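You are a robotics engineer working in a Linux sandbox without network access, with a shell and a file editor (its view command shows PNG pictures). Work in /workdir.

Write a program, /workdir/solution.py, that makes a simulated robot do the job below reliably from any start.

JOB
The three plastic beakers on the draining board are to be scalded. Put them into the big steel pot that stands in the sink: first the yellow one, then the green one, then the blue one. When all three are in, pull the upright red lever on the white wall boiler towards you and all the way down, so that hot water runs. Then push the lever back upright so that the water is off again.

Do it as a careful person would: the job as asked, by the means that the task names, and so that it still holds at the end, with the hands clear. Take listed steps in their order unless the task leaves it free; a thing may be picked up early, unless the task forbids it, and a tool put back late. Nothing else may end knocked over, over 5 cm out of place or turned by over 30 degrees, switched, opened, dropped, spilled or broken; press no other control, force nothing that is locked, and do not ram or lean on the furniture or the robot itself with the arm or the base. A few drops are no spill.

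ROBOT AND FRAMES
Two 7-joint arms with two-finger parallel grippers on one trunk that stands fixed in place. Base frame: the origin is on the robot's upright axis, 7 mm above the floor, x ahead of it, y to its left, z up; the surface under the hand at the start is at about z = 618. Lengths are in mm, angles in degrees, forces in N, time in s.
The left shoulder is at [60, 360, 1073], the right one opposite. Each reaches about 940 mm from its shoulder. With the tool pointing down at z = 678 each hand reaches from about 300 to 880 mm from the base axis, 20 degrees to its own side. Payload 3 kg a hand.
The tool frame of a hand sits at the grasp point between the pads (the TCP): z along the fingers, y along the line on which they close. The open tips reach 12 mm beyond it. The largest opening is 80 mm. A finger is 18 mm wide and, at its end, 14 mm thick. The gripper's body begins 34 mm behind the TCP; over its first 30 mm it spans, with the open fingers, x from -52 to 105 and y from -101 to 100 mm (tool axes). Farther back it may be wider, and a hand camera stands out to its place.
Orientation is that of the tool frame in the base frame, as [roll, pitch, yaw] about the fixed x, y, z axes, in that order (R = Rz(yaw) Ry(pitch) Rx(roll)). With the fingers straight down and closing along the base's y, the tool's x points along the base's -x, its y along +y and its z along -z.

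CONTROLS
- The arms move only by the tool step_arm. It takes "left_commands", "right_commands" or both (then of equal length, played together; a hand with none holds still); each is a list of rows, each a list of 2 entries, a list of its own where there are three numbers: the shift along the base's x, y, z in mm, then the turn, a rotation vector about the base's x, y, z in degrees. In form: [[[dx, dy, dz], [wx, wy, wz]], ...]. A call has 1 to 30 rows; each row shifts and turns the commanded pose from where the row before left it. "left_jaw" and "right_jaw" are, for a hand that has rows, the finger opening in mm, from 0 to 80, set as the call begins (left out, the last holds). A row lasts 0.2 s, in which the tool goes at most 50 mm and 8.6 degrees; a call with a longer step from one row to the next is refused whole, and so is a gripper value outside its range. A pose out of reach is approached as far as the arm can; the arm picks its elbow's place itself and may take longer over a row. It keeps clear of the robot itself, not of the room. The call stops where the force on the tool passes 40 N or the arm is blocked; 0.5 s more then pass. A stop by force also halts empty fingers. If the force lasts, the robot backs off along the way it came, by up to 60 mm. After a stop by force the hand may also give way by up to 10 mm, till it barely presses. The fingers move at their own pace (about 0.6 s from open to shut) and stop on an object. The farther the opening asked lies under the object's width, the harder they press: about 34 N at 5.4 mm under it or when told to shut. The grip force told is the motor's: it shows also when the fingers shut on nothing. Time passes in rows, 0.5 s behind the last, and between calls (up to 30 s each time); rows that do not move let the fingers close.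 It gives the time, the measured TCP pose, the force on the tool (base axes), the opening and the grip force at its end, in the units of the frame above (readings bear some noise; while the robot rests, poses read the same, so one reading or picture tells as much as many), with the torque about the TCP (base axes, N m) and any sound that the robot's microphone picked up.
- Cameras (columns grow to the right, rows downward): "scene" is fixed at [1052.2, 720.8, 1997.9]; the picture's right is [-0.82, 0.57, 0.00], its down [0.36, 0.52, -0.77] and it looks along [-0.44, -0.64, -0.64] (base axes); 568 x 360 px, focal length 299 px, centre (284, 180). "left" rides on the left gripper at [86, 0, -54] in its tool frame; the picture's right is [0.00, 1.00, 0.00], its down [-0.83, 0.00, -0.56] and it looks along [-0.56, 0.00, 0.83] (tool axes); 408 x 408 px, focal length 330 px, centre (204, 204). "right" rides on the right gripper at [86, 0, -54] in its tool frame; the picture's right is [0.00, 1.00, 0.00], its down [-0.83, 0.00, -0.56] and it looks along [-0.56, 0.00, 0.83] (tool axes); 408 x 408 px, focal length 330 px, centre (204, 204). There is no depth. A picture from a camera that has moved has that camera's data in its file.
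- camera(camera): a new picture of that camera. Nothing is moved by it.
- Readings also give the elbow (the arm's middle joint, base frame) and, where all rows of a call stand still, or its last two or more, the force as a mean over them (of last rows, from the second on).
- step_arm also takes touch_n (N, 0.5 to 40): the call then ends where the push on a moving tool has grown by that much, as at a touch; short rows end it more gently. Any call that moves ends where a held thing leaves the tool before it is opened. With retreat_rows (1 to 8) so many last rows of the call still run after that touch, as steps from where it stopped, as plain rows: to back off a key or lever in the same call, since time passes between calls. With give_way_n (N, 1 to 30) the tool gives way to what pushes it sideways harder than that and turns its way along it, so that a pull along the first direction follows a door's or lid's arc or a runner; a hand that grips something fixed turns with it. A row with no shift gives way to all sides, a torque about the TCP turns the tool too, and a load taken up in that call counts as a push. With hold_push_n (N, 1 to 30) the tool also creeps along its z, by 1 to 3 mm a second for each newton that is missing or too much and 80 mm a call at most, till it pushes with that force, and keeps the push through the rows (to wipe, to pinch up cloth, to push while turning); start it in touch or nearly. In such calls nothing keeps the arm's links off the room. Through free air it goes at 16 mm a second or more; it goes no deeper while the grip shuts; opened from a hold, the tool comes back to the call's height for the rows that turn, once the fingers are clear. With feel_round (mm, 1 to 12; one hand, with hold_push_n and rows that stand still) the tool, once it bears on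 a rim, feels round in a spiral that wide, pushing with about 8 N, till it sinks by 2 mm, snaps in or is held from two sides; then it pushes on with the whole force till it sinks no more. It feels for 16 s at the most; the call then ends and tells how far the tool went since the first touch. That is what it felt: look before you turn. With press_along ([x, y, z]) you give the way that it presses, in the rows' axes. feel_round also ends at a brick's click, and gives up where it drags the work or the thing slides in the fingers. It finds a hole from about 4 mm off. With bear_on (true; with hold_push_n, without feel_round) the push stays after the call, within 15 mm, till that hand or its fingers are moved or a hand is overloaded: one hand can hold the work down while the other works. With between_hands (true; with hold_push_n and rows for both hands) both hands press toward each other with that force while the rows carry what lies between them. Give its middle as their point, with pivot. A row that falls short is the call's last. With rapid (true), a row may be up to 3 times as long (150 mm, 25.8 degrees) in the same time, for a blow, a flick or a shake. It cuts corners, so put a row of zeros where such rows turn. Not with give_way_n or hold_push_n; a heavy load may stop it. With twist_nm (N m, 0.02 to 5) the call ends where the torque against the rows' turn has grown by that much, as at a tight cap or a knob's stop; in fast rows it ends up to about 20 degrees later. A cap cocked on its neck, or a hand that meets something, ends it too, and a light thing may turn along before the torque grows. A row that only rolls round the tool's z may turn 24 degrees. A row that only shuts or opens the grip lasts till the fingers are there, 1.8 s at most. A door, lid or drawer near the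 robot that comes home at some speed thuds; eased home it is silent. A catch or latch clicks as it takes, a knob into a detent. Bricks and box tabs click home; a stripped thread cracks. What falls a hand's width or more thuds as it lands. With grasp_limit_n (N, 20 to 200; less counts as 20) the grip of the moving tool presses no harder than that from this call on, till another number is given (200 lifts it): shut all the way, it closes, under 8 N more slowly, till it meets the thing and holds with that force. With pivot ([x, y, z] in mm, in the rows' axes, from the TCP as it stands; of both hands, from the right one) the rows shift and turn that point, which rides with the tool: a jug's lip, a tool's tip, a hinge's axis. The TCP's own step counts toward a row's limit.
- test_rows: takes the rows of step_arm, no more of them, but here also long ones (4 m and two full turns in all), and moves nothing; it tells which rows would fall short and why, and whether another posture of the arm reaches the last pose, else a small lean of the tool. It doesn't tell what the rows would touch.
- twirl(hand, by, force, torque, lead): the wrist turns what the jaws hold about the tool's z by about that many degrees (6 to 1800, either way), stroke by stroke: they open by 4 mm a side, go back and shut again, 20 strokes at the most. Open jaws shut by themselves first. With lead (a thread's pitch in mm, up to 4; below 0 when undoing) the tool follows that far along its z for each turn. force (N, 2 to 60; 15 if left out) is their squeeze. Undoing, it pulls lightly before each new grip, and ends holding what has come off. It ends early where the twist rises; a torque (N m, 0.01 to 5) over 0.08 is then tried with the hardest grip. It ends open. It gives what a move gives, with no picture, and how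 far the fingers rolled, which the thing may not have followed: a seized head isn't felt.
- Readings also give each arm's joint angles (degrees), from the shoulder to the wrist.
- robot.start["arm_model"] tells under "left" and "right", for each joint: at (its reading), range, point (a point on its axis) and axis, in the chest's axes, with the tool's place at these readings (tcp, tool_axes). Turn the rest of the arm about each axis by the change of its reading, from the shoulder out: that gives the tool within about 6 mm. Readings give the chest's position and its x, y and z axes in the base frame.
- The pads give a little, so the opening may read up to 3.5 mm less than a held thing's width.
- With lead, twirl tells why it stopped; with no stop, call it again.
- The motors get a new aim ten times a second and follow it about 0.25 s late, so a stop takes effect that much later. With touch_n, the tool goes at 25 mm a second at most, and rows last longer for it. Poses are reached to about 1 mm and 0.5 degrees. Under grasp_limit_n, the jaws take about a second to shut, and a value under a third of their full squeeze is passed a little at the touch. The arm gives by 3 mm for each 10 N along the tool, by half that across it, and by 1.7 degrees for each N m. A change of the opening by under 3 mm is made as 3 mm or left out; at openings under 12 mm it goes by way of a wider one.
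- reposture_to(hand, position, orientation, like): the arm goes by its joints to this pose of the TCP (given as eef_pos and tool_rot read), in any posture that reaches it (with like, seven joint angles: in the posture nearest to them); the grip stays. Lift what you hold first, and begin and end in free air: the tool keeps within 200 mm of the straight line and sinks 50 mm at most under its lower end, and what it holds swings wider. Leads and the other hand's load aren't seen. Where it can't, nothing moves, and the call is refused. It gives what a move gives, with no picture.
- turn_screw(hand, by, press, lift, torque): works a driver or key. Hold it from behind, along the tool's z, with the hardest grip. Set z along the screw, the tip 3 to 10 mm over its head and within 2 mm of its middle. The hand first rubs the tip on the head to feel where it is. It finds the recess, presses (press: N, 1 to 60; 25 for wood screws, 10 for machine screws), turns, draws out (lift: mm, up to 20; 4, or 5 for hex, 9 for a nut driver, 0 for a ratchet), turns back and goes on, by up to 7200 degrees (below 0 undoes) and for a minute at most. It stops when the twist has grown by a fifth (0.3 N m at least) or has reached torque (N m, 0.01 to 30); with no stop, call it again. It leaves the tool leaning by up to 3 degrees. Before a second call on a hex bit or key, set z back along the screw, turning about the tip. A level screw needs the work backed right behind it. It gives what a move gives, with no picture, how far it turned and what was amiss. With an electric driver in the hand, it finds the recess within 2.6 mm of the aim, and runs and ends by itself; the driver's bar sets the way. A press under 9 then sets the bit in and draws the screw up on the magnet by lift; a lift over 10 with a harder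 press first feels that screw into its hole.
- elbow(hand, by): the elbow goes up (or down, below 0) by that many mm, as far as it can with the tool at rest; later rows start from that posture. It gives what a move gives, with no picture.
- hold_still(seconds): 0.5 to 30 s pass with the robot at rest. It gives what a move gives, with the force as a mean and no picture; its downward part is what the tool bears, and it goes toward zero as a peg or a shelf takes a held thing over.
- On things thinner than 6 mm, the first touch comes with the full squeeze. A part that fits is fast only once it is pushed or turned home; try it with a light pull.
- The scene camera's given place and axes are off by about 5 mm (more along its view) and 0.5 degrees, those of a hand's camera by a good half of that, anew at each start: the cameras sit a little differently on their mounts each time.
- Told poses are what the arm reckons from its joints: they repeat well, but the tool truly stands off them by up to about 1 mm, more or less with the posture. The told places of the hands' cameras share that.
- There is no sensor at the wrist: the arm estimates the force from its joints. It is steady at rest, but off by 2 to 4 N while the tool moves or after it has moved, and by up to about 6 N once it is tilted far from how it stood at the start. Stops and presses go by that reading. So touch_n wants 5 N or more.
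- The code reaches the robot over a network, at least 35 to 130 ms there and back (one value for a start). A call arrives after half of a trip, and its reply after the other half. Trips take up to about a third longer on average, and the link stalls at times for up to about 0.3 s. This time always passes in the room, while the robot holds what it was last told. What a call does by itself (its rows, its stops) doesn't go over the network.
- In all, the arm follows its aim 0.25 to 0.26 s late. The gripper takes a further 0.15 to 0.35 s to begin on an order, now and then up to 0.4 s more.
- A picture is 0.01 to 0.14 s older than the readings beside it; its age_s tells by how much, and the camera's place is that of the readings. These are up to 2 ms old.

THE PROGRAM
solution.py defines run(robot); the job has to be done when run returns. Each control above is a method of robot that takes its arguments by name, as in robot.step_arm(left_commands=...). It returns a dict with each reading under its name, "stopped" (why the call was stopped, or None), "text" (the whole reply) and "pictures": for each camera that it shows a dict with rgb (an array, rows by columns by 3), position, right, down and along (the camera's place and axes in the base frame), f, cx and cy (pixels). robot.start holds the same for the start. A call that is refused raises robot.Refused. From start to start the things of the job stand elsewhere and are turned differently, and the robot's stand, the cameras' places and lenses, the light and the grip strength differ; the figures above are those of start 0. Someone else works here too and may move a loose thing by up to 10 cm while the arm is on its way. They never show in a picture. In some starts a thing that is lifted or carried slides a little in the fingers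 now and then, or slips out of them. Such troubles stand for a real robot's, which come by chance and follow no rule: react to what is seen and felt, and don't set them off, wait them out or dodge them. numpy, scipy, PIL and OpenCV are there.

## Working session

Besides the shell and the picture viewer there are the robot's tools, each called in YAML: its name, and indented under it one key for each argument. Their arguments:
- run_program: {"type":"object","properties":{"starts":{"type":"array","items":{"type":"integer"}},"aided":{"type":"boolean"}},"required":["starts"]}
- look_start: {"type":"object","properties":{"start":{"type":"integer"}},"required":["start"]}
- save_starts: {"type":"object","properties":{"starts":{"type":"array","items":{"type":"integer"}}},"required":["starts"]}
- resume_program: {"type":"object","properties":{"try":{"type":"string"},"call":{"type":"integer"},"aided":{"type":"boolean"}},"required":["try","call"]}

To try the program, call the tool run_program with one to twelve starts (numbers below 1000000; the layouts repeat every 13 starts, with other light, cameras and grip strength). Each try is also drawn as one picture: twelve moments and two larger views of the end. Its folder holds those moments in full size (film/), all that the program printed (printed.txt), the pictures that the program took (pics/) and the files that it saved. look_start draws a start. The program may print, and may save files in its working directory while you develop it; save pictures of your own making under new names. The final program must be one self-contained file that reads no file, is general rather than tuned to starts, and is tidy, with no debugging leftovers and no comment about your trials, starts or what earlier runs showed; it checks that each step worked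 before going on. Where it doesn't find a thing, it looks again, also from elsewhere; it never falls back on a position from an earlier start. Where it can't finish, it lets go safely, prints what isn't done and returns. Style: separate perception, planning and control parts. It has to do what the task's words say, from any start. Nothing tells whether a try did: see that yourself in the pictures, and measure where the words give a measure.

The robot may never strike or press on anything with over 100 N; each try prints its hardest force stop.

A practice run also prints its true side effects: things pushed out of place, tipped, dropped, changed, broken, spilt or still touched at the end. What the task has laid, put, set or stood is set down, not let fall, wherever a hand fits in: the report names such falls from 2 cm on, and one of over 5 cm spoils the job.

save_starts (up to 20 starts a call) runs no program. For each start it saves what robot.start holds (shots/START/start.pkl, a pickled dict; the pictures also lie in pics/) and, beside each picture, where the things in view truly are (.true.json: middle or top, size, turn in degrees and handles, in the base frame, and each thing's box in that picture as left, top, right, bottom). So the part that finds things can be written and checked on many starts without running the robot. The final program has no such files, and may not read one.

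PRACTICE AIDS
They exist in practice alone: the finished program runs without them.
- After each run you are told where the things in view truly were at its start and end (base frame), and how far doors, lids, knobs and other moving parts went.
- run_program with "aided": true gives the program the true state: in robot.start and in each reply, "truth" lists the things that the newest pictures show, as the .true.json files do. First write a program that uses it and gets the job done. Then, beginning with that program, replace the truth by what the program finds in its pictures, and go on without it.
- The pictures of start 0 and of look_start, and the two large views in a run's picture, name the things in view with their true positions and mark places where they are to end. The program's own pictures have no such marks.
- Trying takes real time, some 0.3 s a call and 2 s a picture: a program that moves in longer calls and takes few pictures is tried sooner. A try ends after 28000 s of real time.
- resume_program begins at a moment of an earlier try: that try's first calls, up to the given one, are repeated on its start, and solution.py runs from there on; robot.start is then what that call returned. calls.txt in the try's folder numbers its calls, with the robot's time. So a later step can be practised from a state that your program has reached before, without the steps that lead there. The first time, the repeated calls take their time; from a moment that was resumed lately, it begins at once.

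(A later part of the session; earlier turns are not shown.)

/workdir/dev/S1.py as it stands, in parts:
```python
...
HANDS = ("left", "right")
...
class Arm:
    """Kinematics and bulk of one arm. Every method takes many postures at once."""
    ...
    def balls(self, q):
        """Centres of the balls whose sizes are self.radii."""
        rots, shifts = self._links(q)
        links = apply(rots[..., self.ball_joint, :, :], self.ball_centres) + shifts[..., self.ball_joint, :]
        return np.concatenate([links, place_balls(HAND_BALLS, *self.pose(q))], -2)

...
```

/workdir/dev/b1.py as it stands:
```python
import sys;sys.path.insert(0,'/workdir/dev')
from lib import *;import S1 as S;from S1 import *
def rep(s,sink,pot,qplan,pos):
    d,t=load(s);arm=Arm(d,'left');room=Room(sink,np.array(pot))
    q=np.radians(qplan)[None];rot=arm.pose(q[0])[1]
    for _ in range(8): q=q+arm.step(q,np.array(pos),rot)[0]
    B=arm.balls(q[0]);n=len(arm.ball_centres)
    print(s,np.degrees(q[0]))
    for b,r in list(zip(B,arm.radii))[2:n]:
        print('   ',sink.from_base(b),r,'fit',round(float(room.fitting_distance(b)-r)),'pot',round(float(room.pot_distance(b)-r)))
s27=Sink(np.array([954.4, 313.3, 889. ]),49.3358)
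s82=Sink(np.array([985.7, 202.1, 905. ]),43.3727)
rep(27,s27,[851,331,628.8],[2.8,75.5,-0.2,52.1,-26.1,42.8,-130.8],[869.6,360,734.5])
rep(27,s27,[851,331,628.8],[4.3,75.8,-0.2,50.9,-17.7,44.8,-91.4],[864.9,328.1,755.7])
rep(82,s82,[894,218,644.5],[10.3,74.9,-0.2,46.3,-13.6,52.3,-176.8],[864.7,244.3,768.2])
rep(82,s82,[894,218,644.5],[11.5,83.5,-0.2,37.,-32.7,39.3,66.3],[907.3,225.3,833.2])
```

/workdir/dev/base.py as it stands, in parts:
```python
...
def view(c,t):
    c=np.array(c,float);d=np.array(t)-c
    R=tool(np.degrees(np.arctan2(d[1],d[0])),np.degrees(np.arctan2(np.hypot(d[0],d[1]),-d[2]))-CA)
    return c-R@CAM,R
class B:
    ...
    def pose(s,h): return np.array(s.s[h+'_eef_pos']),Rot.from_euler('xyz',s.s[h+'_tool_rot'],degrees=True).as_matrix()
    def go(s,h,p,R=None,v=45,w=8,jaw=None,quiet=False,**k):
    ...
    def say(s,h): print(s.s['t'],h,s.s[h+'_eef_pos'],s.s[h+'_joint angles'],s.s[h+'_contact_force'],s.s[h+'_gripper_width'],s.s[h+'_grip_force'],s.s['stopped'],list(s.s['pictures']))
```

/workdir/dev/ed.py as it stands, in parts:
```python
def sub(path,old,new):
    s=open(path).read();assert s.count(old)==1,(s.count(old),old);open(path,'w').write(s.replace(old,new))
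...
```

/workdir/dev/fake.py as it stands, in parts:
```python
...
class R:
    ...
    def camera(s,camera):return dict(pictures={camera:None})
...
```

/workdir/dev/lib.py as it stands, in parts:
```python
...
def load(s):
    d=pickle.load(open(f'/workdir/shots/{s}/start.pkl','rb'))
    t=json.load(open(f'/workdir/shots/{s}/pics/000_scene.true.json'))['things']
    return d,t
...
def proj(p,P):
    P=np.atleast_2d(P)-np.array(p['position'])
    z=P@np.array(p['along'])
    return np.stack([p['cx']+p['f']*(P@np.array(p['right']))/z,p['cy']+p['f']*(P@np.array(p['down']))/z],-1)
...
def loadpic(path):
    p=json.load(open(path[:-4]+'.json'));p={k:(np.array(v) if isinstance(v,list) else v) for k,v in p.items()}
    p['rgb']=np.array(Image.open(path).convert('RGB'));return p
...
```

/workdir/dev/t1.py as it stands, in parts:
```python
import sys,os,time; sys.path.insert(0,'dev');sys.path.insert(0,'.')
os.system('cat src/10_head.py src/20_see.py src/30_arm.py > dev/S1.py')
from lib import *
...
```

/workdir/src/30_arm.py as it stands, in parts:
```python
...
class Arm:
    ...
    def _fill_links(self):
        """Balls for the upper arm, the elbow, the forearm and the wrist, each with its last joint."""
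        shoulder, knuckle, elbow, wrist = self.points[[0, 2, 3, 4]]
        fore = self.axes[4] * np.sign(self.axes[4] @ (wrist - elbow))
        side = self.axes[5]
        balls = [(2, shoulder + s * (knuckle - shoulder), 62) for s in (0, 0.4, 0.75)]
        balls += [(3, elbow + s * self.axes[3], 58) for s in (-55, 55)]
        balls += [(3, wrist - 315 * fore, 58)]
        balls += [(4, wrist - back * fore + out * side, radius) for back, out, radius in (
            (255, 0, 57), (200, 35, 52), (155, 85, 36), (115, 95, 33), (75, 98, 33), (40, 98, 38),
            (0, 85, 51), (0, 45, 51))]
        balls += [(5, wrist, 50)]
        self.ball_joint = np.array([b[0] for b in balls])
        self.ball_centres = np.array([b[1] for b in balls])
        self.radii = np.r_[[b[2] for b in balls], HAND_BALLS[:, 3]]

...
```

View /workdir/runs/029_start27/film.png

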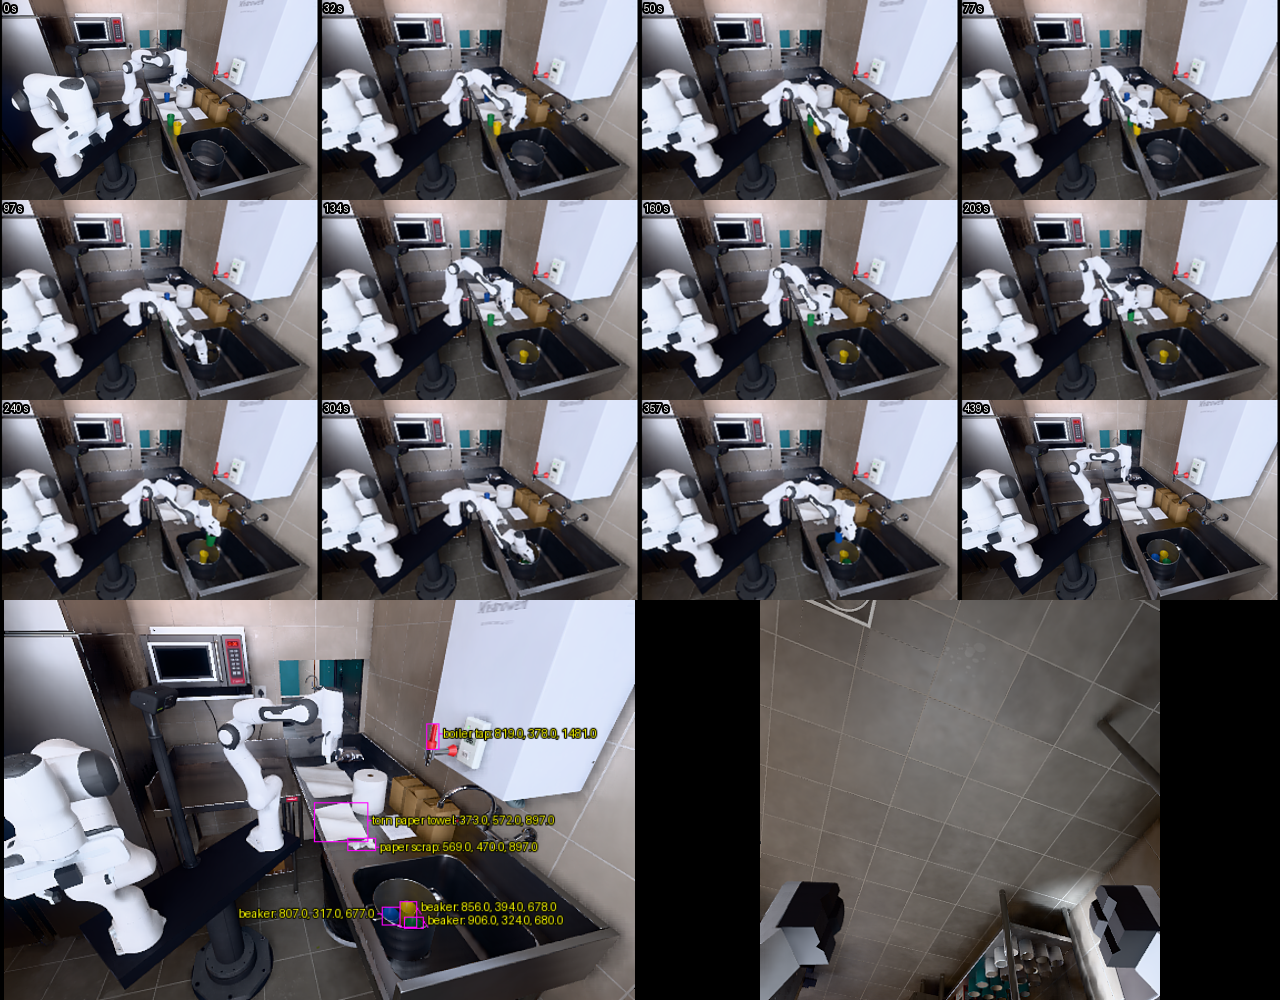

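```bash
cd /workdir && cat dev/build.sh; cat dev/base.py | head -40; python - <<'E'
import pickle,glob
for f in sorted(glob.glob('/workdir/runs/029_start82/v*.pkl'))[:26]:
    d=pickle.load(open(f,'rb'));print(f[-7:],d['t'],d['tool'][0].round(),d['opening'])
E
awk '{printf "%s:%s:%s ", $1,$2,substr($4,1,4)}' runs/029_start82/calls.txt | cut -c1-2300
```

```text
#!/bin/bash
cd /workdir
if [ "$1" = final ]; then cat src/*.py | grep -v '#DBG' > solution.py; else cat src/*.py > solution.py; fi
cat src/*.py > dev/S1.py
python -c "import ast;ast.parse(open('/workdir/solution.py').read())" && wc -l solution.py
import numpy as np
from scipy.spatial.transform import Rotation as Rot
CAM=np.array([86.,0,-54]);CA=np.degrees(np.arctan2(.5607,.828))
def tool(yaw,tilt,spin=0):
    return Rot.from_euler('ZYZ',[yaw,-tilt,spin],degrees=True).as_matrix()@np.diag([-1.,1,-1])
def view(c,t):
    c=np.array(c,float);d=np.array(t)-c
    R=tool(np.degrees(np.arctan2(d[1],d[0])),np.degrees(np.arctan2(np.hypot(d[0],d[1]),-d[2]))-CA)
    return c-R@CAM,R
class B:
    def __init__(s,r): s.r=r;s.s=r.start
    def pose(s,h): return np.array(s.s[h+'_eef_pos']),Rot.from_euler('xyz',s.s[h+'_tool_rot'],degrees=True).as_matrix()
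    def go(s,h,p,R=None,v=45,w=8,jaw=None,quiet=False,**k):
        p0,R0=s.pose(h)
        if R is None:R=R0
        d=np.array(p)-p0;r=Rot.from_matrix(R@R0.T).as_rotvec(degrees=True)
        n=int(max(1,np.ceil(np.linalg.norm(d)/v),np.ceil(np.linalg.norm(r)/w)))
        rows=[[(d/n).tolist(),(r/n).tolist()]]*n
        if jaw is not None:k[h+'_jaw']=jaw
        for i in range(0,n,30):
            s.s=s.r.step_arm(**{h+'_commands':rows[i:i+30]},**k)
            if s.s['stopped']:break
        if not quiet:s.say(h)
    def say(s,h): print(s.s['t'],h,s.s[h+'_eef_pos'],s.s[h+'_joint angles'],s.s[h+'_contact_force'],s.s[h+'_gripper_width'],s.s[h+'_grip_force'],s.s['stopped'],list(s.s['pictures']))
v01.pkl 18.3 [ 787.  341. 1122.] 79.9
v02.pkl 21.3 [ 763.  173. 1120.] 79.9
v03.pkl 24.9 [ 527.  269. 1176.] 79.9
v04.pkl 32.6 [ 798.  255. 1050.] 79.9
v05.pkl 49.2 [ 797.  255. 1050.] 79.9
v06.pkl 58.0 [ 675.  201. 1140.] 79.9
v07.pkl 68.1 [ 634.  212. 1055.] 79.9
v08.pkl 81.2 [ 861.  242. 1040.] 5.4
v09.pkl 104.9 [ 638.  215. 1054.] 5.4
v10.pkl 123.5 [ 776.  238. 1047.] 79.9
v11.pkl 126.3 [ 526.  269. 1175.] 79.9
v12.pkl 135.9 [ 631.  212. 1054.] 79.9
v13.pkl 148.0 [ 868.  240. 1058.] 3.4
v14.pkl 173.7 [ 640.  214. 1056.] 2.9
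v15.pkl 192.5 [ 775.  237. 1050.] 79.7
v16.pkl 195.9 [ 528.  268. 1175.] 79.7
v17.pkl 206.6 [ 628.  214. 1055.] 79.7
v18.pkl 218.5 [ 861.  234. 1028.] 3.2
v19.pkl 250.3 [ 776.  240. 1049.] 79.7
v20.pkl 254.8 [ 425.  331. 1176.] 79.7
v21.pkl 262.7 [ 596.  278. 1140.] 79.7
v22.pkl 271.6 [ 629.  404. 1061.] 79.7
v23.pkl 301.4 [ 632.  405. 1060.] 79.9
v24.pkl 310.8 [ 509.  334. 1053.] 79.9
v25.pkl 324.0 [ 908.  227. 1054.] 5.9
v26.pkl 348.0 [ 515.  342. 1052.] 5.6
1:9.0:step 2:10.1:repo 3:12.1:step 4:13.2:repo 5:17.3:step 6:18.3:repo 7:18.4:came 8:21.3:step 9:21.4:came 10:24.9:step 11:25.0:came 12:32.6:step 13:32.6:came 14:34.6:step 15:35.9:step 16:39.6:step 17:42.5:step 18:44.0:step 19:46.0:step 20:47.3:step 21:49.2:step 22:49.2:came 23:56.8:step 24:58.0:repo 25:58.1:came 26:63.3:step 27:68.1:step 28:68.1:came 29:69.8:step 30:70.6:step 31:73.9:step 32:75.3:step 33:76.2:step 34:77.8:step 35:80.2:step 36:81.2:repo 37:81.3:came 38:88.4:step 39:91.2:step 40:96.8:step 41:98.3:step 42:102.4:step 43:104.9:step 44:104.9:came 45:105.8:step 46:107.2:step 47:108.9:step 48:111.4:step 49:112.8:step 50:114.4:step 51:116.1:step 52:122.4:step 53:123.5:repo 54:123.5:came 55:126.3:step 56:126.3:came 57:135.9:step 58:135.9:came 59:137.6:step 60:138.3:step 61:141.5:step 62:143.1:step 63:144.0:step 64:145.6:step 65:148.0:step 66:148.2:came 67:155.6:step 68:158.7:step 69:163.6:step 70:165.2:step 71:166.9:step 72:171.2:step 73:173.7:step 74:173.8:came 75:174.7:step 76:176.0:step 77:177.6:step 78:180.0:step 79:181.4:step 80:183.1:step 81:184.9:step 82:191.2:step 83:192.5:repo 84:192.6:came 85:195.9:step 86:195.9:came 87:206.6:step 88:206.6:came 89:208.1:step 90:208.8:step 91:212.2:step 92:213.6:step 93:214.5:step 94:216.1:step 95:218.5:step 96:218.6:came 97:226.2:step 98:228.8:step 99:234.3:step 100:235.6:step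 101:237.0:step 102:240.9:step 103:242.7:step 104:248.8:step 105:250.3:repo 106:250.4:came 107:254.8:step 108:254.9:came 109:262.7:step 110:262.8:came 111:267.4:step 112:271.6:step 113:271.6:came 114:272.9:step 115:275.3:step 116:277.2:step 117:283.0:step 118:284.0:step 119:288.1:step 120:290.7:step 121:292.4:step 122:293.8:step 123:296.1:step 124:297.1:step 125:298.7:step 126:301.4:step 127:301.5:came 128:305.6:step 129:309.4:step 130:310.8:repo 131:310.9:came 132:312.6:step 133:313.3:step 134:316.5:step 135:317.8:step 136:318.8:step 137:320.3:step 138:324.0:step 139:324.1:came 140:330.3:step 141:333.7:step 142:335.6:step 143:337.8:step 144:339.5:step 145:340.8:step 146:344.3:step 147:348.0:step 148:348.1:came 149:349.4:step 150:350.7:step 151:352.5:step 152:354.7:step 153:356.0:step 154:357.6:step 155:359.4:step 156:362.5:step 157:362.6:came 158:367.0:step 159:367.0:came 160:373.6:step 161:375.1:repo 162:375.2:came 163:376.6:step 164:3
```

```bash
cd /workdir && (cat dev/base.py; cat <<'E'
def run(r):
    b=B(r);b.say('left')
    p,R=b.pose('left')
    b.go('left',[p[0],p[1],900],R,v=15)
    for z in range(885,740,-15):
        b.go('left',[p[0],p[1],z],R,v=5)
        print('   ',b.s['left_elbow'])
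        if b.s['stopped']:break
    print(b.s['text'])
    r.camera(camera='scene')
    c,Rv=view([420,0,1080],[560,350,1050])
    b.go('right',c,Rv)
    r.camera(camera='right')
E
) > solution.py
```

```text
(no output)
```

resume_program:
  try: "029_start82"
  call: 140

```text
start 82: the program ran to its end; ended at 342 s after 8 calls; force stops 0; side effects: juice beaker is still touched; beaker was let fall 5 cm into its place; picture: runs/030_start82/film.png
truly, at the start (base frame, mm): beaker middle [642.0, 247.0, 953.0], turned 43.0 degrees; stock pot top [926.0, 235.0, 642.0], turned 43.0 degrees; beaker middle [541.0, 324.0, 953.0], turned 43.0 degrees; beaker middle [314.0, 687.0, 953.0], turned -126.0 degrees; boiler tap middle [857.0, 280.0, 1494.0], turned to 0.0 degrees (shut 0.0, open 60.0); paper scrap middle [606.0, 387.0, 915.0], its own corners [[670.0, 420.0, 917.0], [633.0, 447.0, 921.0], [552.0, 350.0, 914.0], [587.0, 346.0, 903.0]], 48% lying open; boiler power key middle [959.0, 290.0, 1464.0], slid to -0.0 (shut 0.0, open 2.0); pot sink mixer spout middle [1015.0, 392.0, 1277.0], turned to -18.0 degrees (shut -80.0, open 80.0); torn paper towel middle [432.0, 516.0, 910.0], its own corners [[463.0, 330.0, 910.0], [617.0, 471.0, 904.0], [402.0, 699.0, 931.0], [247.0, 560.0, 905.0]], 100% lying open
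truly, at the end (base frame, mm): beaker middle [863.0, 284.0, 690.0], turned 34.0 degrees; beaker middle [935.0, 205.0, 804.0], turned 15.0 degrees; beaker middle [314.0, 687.0, 953.0], turned -126.0 degrees; boiler tap middle [857.0, 280.0, 1494.0], turned to 0.0 degrees (shut 0.0, open 60.0); stock pot middle [897.0, 219.0, 736.0], turned 39.0 degrees; paper scrap middle [620.0, 394.0, 914.0], its own corners [[676.0, 388.0, 908.0], [658.0, 444.0, 908.0], [551.0, 377.0, 924.0], [593.0, 353.0, 903.0]], 39% lying open; pot sink cold tap middle [1110.0, 338.0, 1143.0], turned to 0.0 degrees (shut 0.0, open 120.0); pot sink hot tap middle [1001.0, 454.0, 1143.0], turned to 0.0 degrees (shut 0.0, open 120.0); small carton middle [900.0, 637.0, 995.0], turned 44.0 degrees
truly, parts that move: boiler tap turns from 0 (shut) to 60 (open) degrees: 0 at the start, 0 to 0 on the way, 0 at the end; boiler power key slides from 0 (shut) to 2 (open) mm: -0 at the start, -0 to -0 on the way, -0 at the end; pot sink mixer spout turns from -80 (shut) to 80 (open) degrees: -18 at the start, -18 to -18 on the way, -18 at the end; pot sink hot tap turns from 0 (shut) to 120 (open) degrees: 0 at the start, 0 to 0 on the way, 0 at the end; carton flap turns from 0 (shut) to 170 (open) degrees: 4 at the start, 4 to 4 on the way, 4 at the end; pot sink cold tap turns from 0 (shut) to 120 (open) degrees: 0 at the start, 0 to 0 on the way, 0 at the end; carton flap turns from 0 (shut) to 170 (open) degrees: 12 at the start, 12 to 12 on the way, 12 at the end; carton flap turns from 0 (shut) to 170 (open) degrees: 16 at the start, 16 to 16 on the way, 16 at the end
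330.3 left [909.7, 222.3, 1050.8] [11.0, 50.9, 3.4, 54.1, -34.3, 51.1, 63.5] [0.9, -0.8, 0.0] 5.9 23.1 None []
333.1 left [909.6, 222.7, 900.1] [12.4, 60.5, -1.2, 58.3, -37.4, 38.2, 72.0] [-0.1, -0.3, 2.5] 5.9 22.8 None []
334.5 left [909.9, 222.0, 884.4] [12.6, 62.2, -1.6, 57.4, -37.5, 37.5, 72.5] [0.3, -1.1, 1.8] 5.9 23.3 None []
    [370.9, 293.1, 1148.0]
335.6 left [909.7, 222.2, 870.2] [12.7, 63.7, -2.1, 56.7, -37.6, 36.7, 73.1] [1.8, -1.1, 1.6] 5.9 22.7 None []
    [372.9, 292.2, 1139.0]
337.0 left [909.8, 222.4, 855.4] [12.9, 65.4, -2.5, 55.7, -37.7, 36.0, 73.6] [-0.1, -1.3, 2.4] 5.9 22.6 None []
    [374.1, 292.1, 1128.9]
338.2 left [910.2, 223.3, 847.9] [12.9, 66.7, -2.6, 54.4, -37.5, 36.5, 73.3] [0.6, -0.7, 1.5] 5.9 22.2 stopped in row 4 (left hand): the arm was blocked; the commanded pose is now the measured one []
    [375.0, 291.0, 1121.7]
t: 338.2
left_eef_pos: [910.2, 223.3, 847.9]
left_tool_rot: [-176.5, 36.4, -144.2]
left_contact_force: [0.6, -0.7, 1.5]
left_wrist_torque: [-0.19, 0.26, 0.19]
left_gripper_width: 5.9
left_grip_force: 22.2
left_joint angles: [12.9, 66.7, -2.6, 54.4, -37.5, 36.5, 73.3]
left_elbow: [375.0, 291.0, 1121.7]
right_eef_pos: [379.2, -475.4, 1302.4]
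right_tool_rot: [-179.9, -0.3, 160.1]
right_contact_force: [-0.6, -0.3, -0.8]
right_wrist_torque: [0.11, 0.03, -0.02]
right_gripper_width: 79.9
right_grip_force: 0.1
right_joint angles: [-19.9, -35.7, 0.0, 118.2, -0.1, 97.8, 0.0]
right_elbow: [-50.1, -320.1, 1378.1]
left joints allow a turn about the tool's z of: [290.0, -50.0]
the left forearm leant on something, up to 12 N
chest position: [-0.2, 0.1, 1073.0]
chest axes: [[1.0, 0.0, 0.0001], [0.0, 1.0, 0.0], [-0.0001, 0.0, 1.0]]
hardest press of base, trunk or arm so far: 45 N
stops so far: 8
stopped in row 4 (left hand): the arm was blocked; the commanded pose is now the measured one
341.7 right [456.1, 88.9, 1113.5] [42.3, -5.2, 9.8, 131.2, 75.2, 13.4, -84.7] [-1.6, 0.7, 1.2] 79.9 0.1 None []
```

```bash
cd /workdir && ls runs/030_start82/pics; cat dev/crop.py dev/mont.py; python - <<'E'
from PIL import Image
import glob
fs=sorted(glob.glob('/workdir/runs/030_start82/pics/*.png'));print(fs)
sc=[f for f in fs if 'scene' in f][-1];r=[f for f in fs if 'right' in f][-1]
a=Image.open(sc).crop((150,100,450,330)).resize((1050,805),Image.LANCZOS);b=Image.open(r).resize((805,805),Image.LANCZOS)
m=Image.new('RGB',(1855,805));m.paste(a,(0,0));m.paste(b,(1050,0));m.save('/tmp/m.png')
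E
```

```text
180_scene.json
180_scene.png
182_right.json
182_right.png
import sys
from PIL import Image,ImageDraw
out,cols,scale=sys.argv[1],int(sys.argv[2]),float(sys.argv[3]);box=tuple(map(int,sys.argv[4].split(',')))
ims=[]
for f in sys.argv[5:]:
    im=Image.open(f).convert('RGB')
    if im.size==(408,408): im=im.rotate(180)
    im=im.crop(box);im=im.resize((int(im.width*scale),int(im.height*scale)),Image.LANCZOS)
    ImageDraw.Draw(im).text((2,im.height-12),f.replace('runs/','').replace('pics/','')[:-4],fill=(255,0,255));ims.append(im)
w=max(i.width for i in ims);h=max(i.height for i in ims)
M=Image.new('RGB',(w*cols,h*((len(ims)+cols-1)//cols)))
for i,im in enumerate(ims):M.paste(im,(i%cols*w,i//cols*h))
M.save(out)
import sys,numpy as np,os
from PIL import Image,ImageDraw
out,cols,scale=sys.argv[1],int(sys.argv[2]),float(sys.argv[3])
ims=[]
for f in sys.argv[4:]:
    im=Image.open(f).convert('RGB')
    if im.size==(408,408): im=im.rotate(180)
    im=im.resize((int(im.width*scale),int(im.height*scale)),Image.LANCZOS)
    ImageDraw.Draw(im).text((2,im.height-12),f.replace('runs/','').replace('pics/','')[:-4],fill=(255,0,255));ims.append(im)
w=max(i.width for i in ims);h=max(i.height for i in ims)
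M=Image.new('RGB',(w*cols,h*((len(ims)+cols-1)//cols)))
for i,im in enumerate(ims):M.paste(im,(i%cols*w,i//cols*h))
M.save(out)
['/workdir/runs/030_start82/pics/180_scene.png', '/workdir/runs/030_start82/pics/182_right.png']
```

View /tmp/m.png

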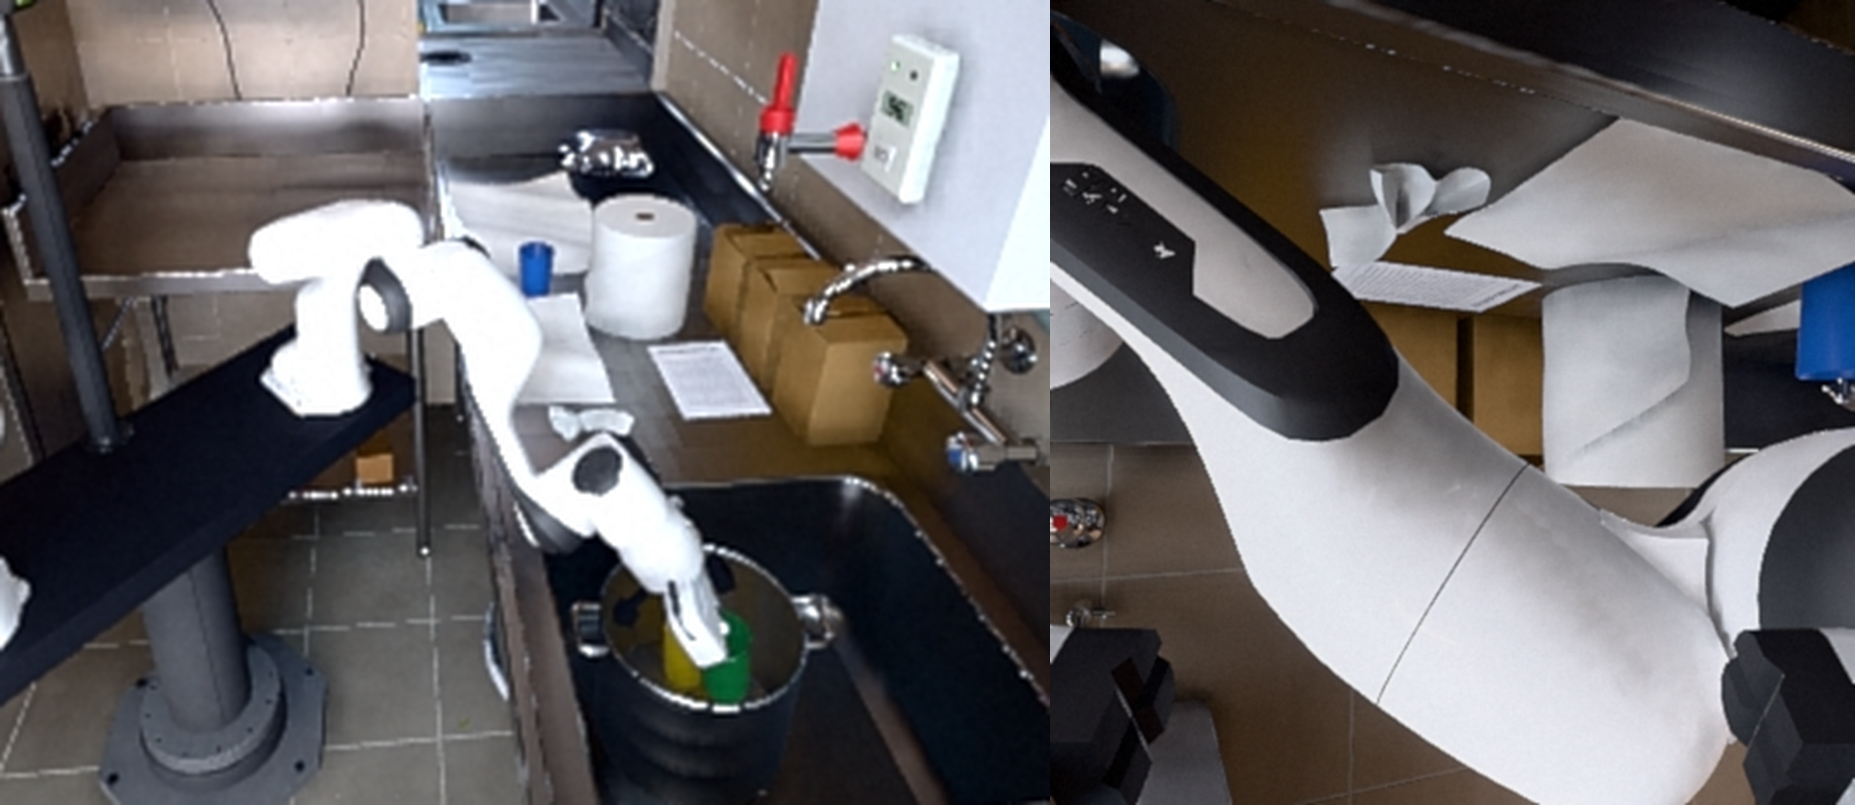

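```bash
cd /workdir && cat > dev/b2.py <<'E'
import sys;sys.path.insert(0,'/workdir/dev')
from lib import *;import S1 as S;from S1 import *
d,t=load(82)
for h in HANDS: print(h,np.array(d['arm_model'][h]['axis']).round(2).tolist())
def draw(path,qs,box,k):
    p=loadpic(path);im=cv2.resize(p['rgb'],None,fx=k,fy=k,interpolation=cv2.INTER_CUBIC)
    for h,q in qs.items():
        a=Arm(d,h);B=a.balls(np.radians(q))
        for b,r in zip(B,a.radii):
            z=(b-p['position'])@p['along'];uv=proj(p,b)[0]*k
            if z>60: cv2.circle(im,tuple(uv.astype(int)),int(r*p['f']/z*k),(255,0,0),1)
    return im[box[1]*k:box[3]*k,box[0]*k:box[2]*k]
qs={'left':[12.9, 66.7, -2.6, 54.4, -37.5, 36.5, 73.3],'right':[-19.9, -35.7, 0.0, 118.2, -0.1, 97.8, 0.0]}
Image.fromarray(draw('/workdir/runs/030_start82/pics/180_scene.png',qs,(0,60,450,360),3)).save('/tmp/m.png')
E
python dev/b2.py
```

```text
left [[0.0, 0.0, -1.0], [-0.01, 1.0, 0.0], [0.1, 0.0, -0.99], [-0.0, 1.0, 0.0], [-1.0, -0.0, -0.09], [-0.0, 1.0, 0.0], [-0.0, -0.0, 1.0]]
right [[0.0, 0.0, 1.0], [-0.0, 1.0, 0.0], [-0.1, 0.0, 0.99], [-0.0, 1.0, -0.0], [1.0, 0.0, 0.09], [-0.0, 1.0, -0.0], [0.0, -0.0, -1.0]]
```

View /tmp/m.png

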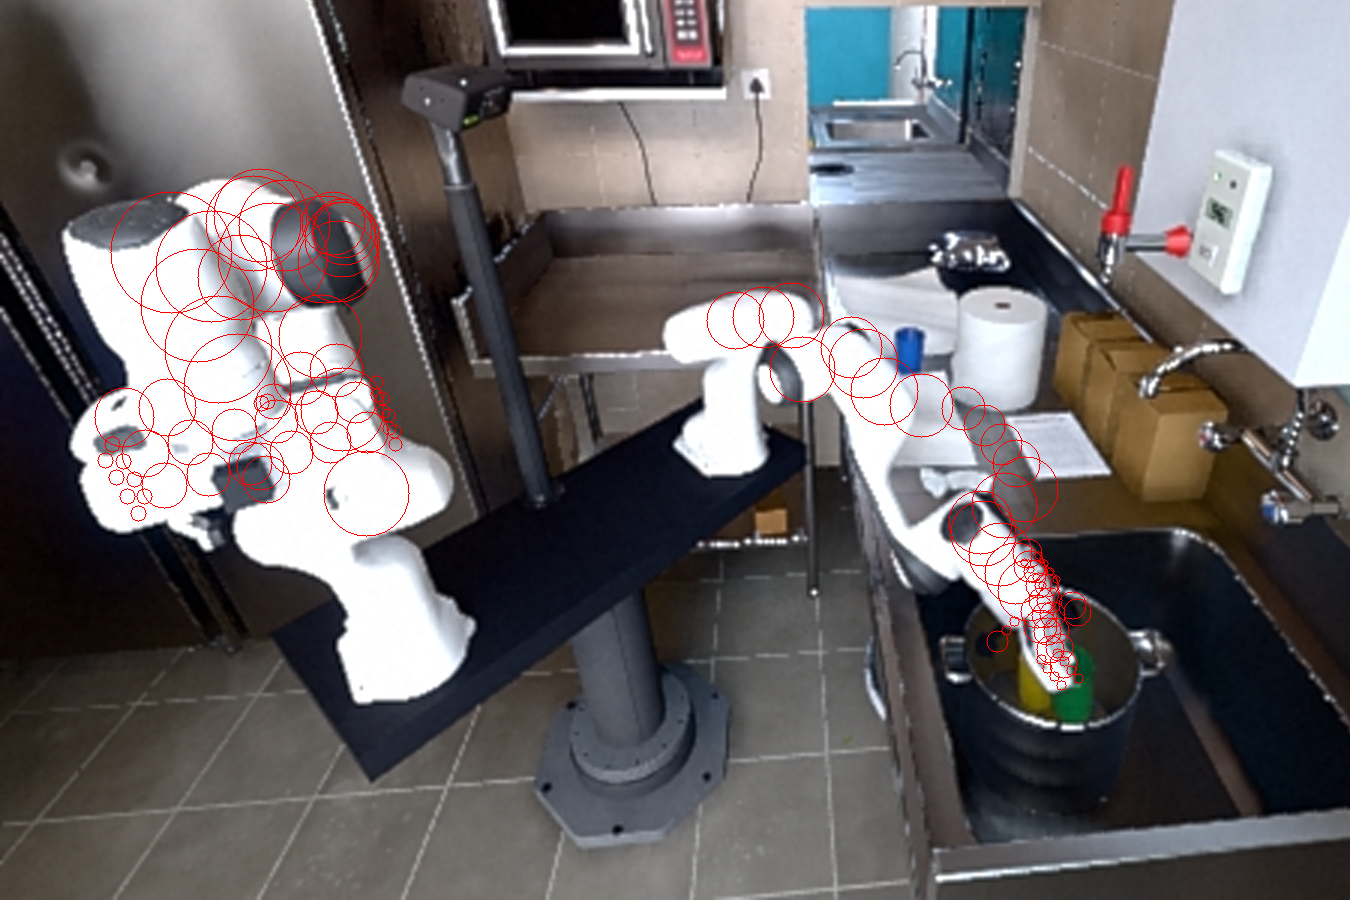

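```bash
cd /workdir && cat dev/ed.py && python - <<'E'
import sys;sys.path.insert(0,'dev')
from ed import *
sub('src/30_arm.py',"        side = self.axes[5]\n","        side = self.axes[5] * -np.sign(self.axes[5, 1] * shoulder[1])     # the forearms bulge toward each other\n")
E
dev/build.sh && (python dev/fake.py 26 27 53 66 & python dev/fake.py 82 92 52 0; wait); python dev/b1.py | grep -E "^[0-9]|51.0"
```

```text
def sub(path,old,new):
    s=open(path).read();assert s.count(old)==1,(s.count(old),old);open(path,'w').write(s.replace(old,new))
def between(path,a,b,new):
    s=open(path).read();assert s.count(a)==1,(s.count(a),a);i=s.index(a);j=s.index(b,i) if b else len(s);open(path,'w').write(s[:i]+new+s[j:])
1805 solution.py
26 285s cpu 15 ['1.0', '0.6', '0.3'] ['no view left [ 802.   458.1 1497.1]', 'no view left [ 802.   458.1 1497.1]']
82 308s cpu 31 ['12.2', '5.1', '1.2'] ['pull 32 1.69 [  0.   0. -57.]', 'no view left [ 856.9  280.6 1500.2]', 'no view left [ 856.9  280.6 1500.2]', 'no view left [ 856.9  280.6 1500.2]', 'no view left [ 856.9  280.6 1500.2]']
27 313s cpu 20 ['0.7', '0.5', '0.2'] ['pull 28 1.99 [  0.   0. -57.]', 'no view left [ 819.3  378.3 1487.4]', 'no view left [ 819.3  378.3 1487.4]']
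92 319s cpu 20 ['0.7', '0.4', '0.2'] ['pull 28 2.01 [  0.   0. -57.]', 'no view left [ 819.3  378.3 1489.6]', 'no view left [ 819.3  378.3 1489.6]']
53 311s cpu 20 ['0.7', '0.5', '0.2'] ['pull 32 1.16 [  0.   0. -57.]', 'no view left [ 819.3  378.3 1484.6]', 'no view left [ 819.3  378.3 1484.6]']
52 297s cpu 16 ['1.0', '0.5', '0.2'] ['no view left [ 802.1  458.1 1495.6]', 'no view left [ 802.1  458.1 1495.6]']
66 313s cpu 20 ['0.7', '0.4', '0.2'] ['pull 28 2.01 [  0.   0. -57.]', 'no view left [ 819.3  378.3 1487.6]', 'no view left [ 819.3  378.3 1487.6]']
0 310s cpu 16 ['0.5', '0.3', '0.1'] ['relay left[ 0. ,  0.1, -1. ])) [-235.  331.    0.]']
27 [   2.4   73.6   -0.    53.5  -26.    43.2 -131.3]
    [-198.7  143.2   -1.5] 51.0 fit -1 pot 17
    [-164.   157.1   12.5] 51.0 fit 35 pot 27
27 [  4.1  70.3   0.1  55.4 -17.7  45.7 -91.7]
    [-213.6  122.3   34.1] 51.0 fit -2 pot 54
    [-178.8  139.3   43.9] 51.0 fit 32 pot 59
82 [  10.1   73.7   -0.1   46.5  -13.5   53.3 -177.2]
    [-219.9  147.2   38.7] 51.0 fit -3 pot 62
    [-185.9  166.6   46.9] 51.0 fit 28 pot 65
82 [ 10.9  68.9   0.9  51.2 -33.8  39.8  66.3]
    [-232.6  159.    43.6] 51.0 fit -4 pot 68
    [-198.8  169.4   62.3] 51.0 fit 29 pot 84
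```

```bash
cd /workdir && python dev/fake.py 82 && grep -E "plan|pull|pot" /tmp/dry.log | cut -c1-200
```

```text
82 308s cpu 31 ['12.2', '5.1', '1.2'] ['pull 32 1.69 [  0.   0. -57.]', 'no view left [ 856.9  280.6 1500.2]', 'no view left [ 856.9  280.6 1500.2]', 'no view left [ 856.9  280.6 1500.2]', 'no view left [ 856.9  280.6 1500.2]']
pot [921.7 237.1 641.8] 1 1
plan 78.4 [  6.8  48.3 159.9   1.6 -10.4  23.6   1.   -8.5]
pull 32 1.69 [  0.   0. -57.]
pot [921.7 237.1 641.8] 1 1
in pot {}
pulled [-45.7 -20.2  -0. ] [0. 0. 0.]
pot [887.  221.7 641.8] 1 1
in pot {}
plan 13.8 [-58.5 -42.7 172.4  -3.6   7.3  11.3  -1.   -8.2]
pot [887.  221.7 641.8] 1 1
plan 12.2 [-57.3 -44.6 172.8  -4.2   6.5   9.5  -1.   -5.9] gap [5.2] [   8.6   76.8    0.2   43.4   11.    57.6 -183.7]
pot [887.  221.7 641.8] 1 1
in pot {'yellow': (array([-57.3, -44.6,   0. ]), True)}
plan 5.3 [ 35.7 -21.1 -41.4  -7.8  -1.4   9.9  -1.   21.2]
pot [887.  221.7 641.8] 1 1
plan 5.1 [ 29.7 -23.6 -38.9  -9.5  -0.3 -11.5  -1.  -15.6] gap [4.5] [  9.8  84.9   0.2  35.4  23.7  38.8 -43.3]
pot [887.  221.7 641.8] 1 1
in pot {'yellow': (array([-57.3, -44.6,   0. ]), True), 'green': (array([ 29.7, -23.6,   0. ]), True)}
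plan 1.3 [-19.6  47.  151.1  -0.9   3.1   0.4   1.   -6. ]
pot [887.  221.7 641.8] 1 1
plan 1.2 [-21.   46.8 151.5  -1.    3.2  -0.5   1.   -4.8] gap [9.1] [   8.6   80.2   -0.    38.5   -0.8   57.2 -199.5]
pot [887.  221.7 641.8] 1 1
in pot {'yellow': (array([-57.3, -44.6,   0. ]), True), 'green': (array([ 29.7, -23.6,   0. ]), True), 'blue': (array([-21. ,  46.8,   0. ]), True)}
pot [887.  221.7 641.8] 1 1
in pot {'yellow': (array([-57.3, -44.6,   0. ]), True), 'green': (array([ 29.7, -23.6,   0. ]), True), 'blue': (array([-21. ,  46.8,   0. ]), True)}
```

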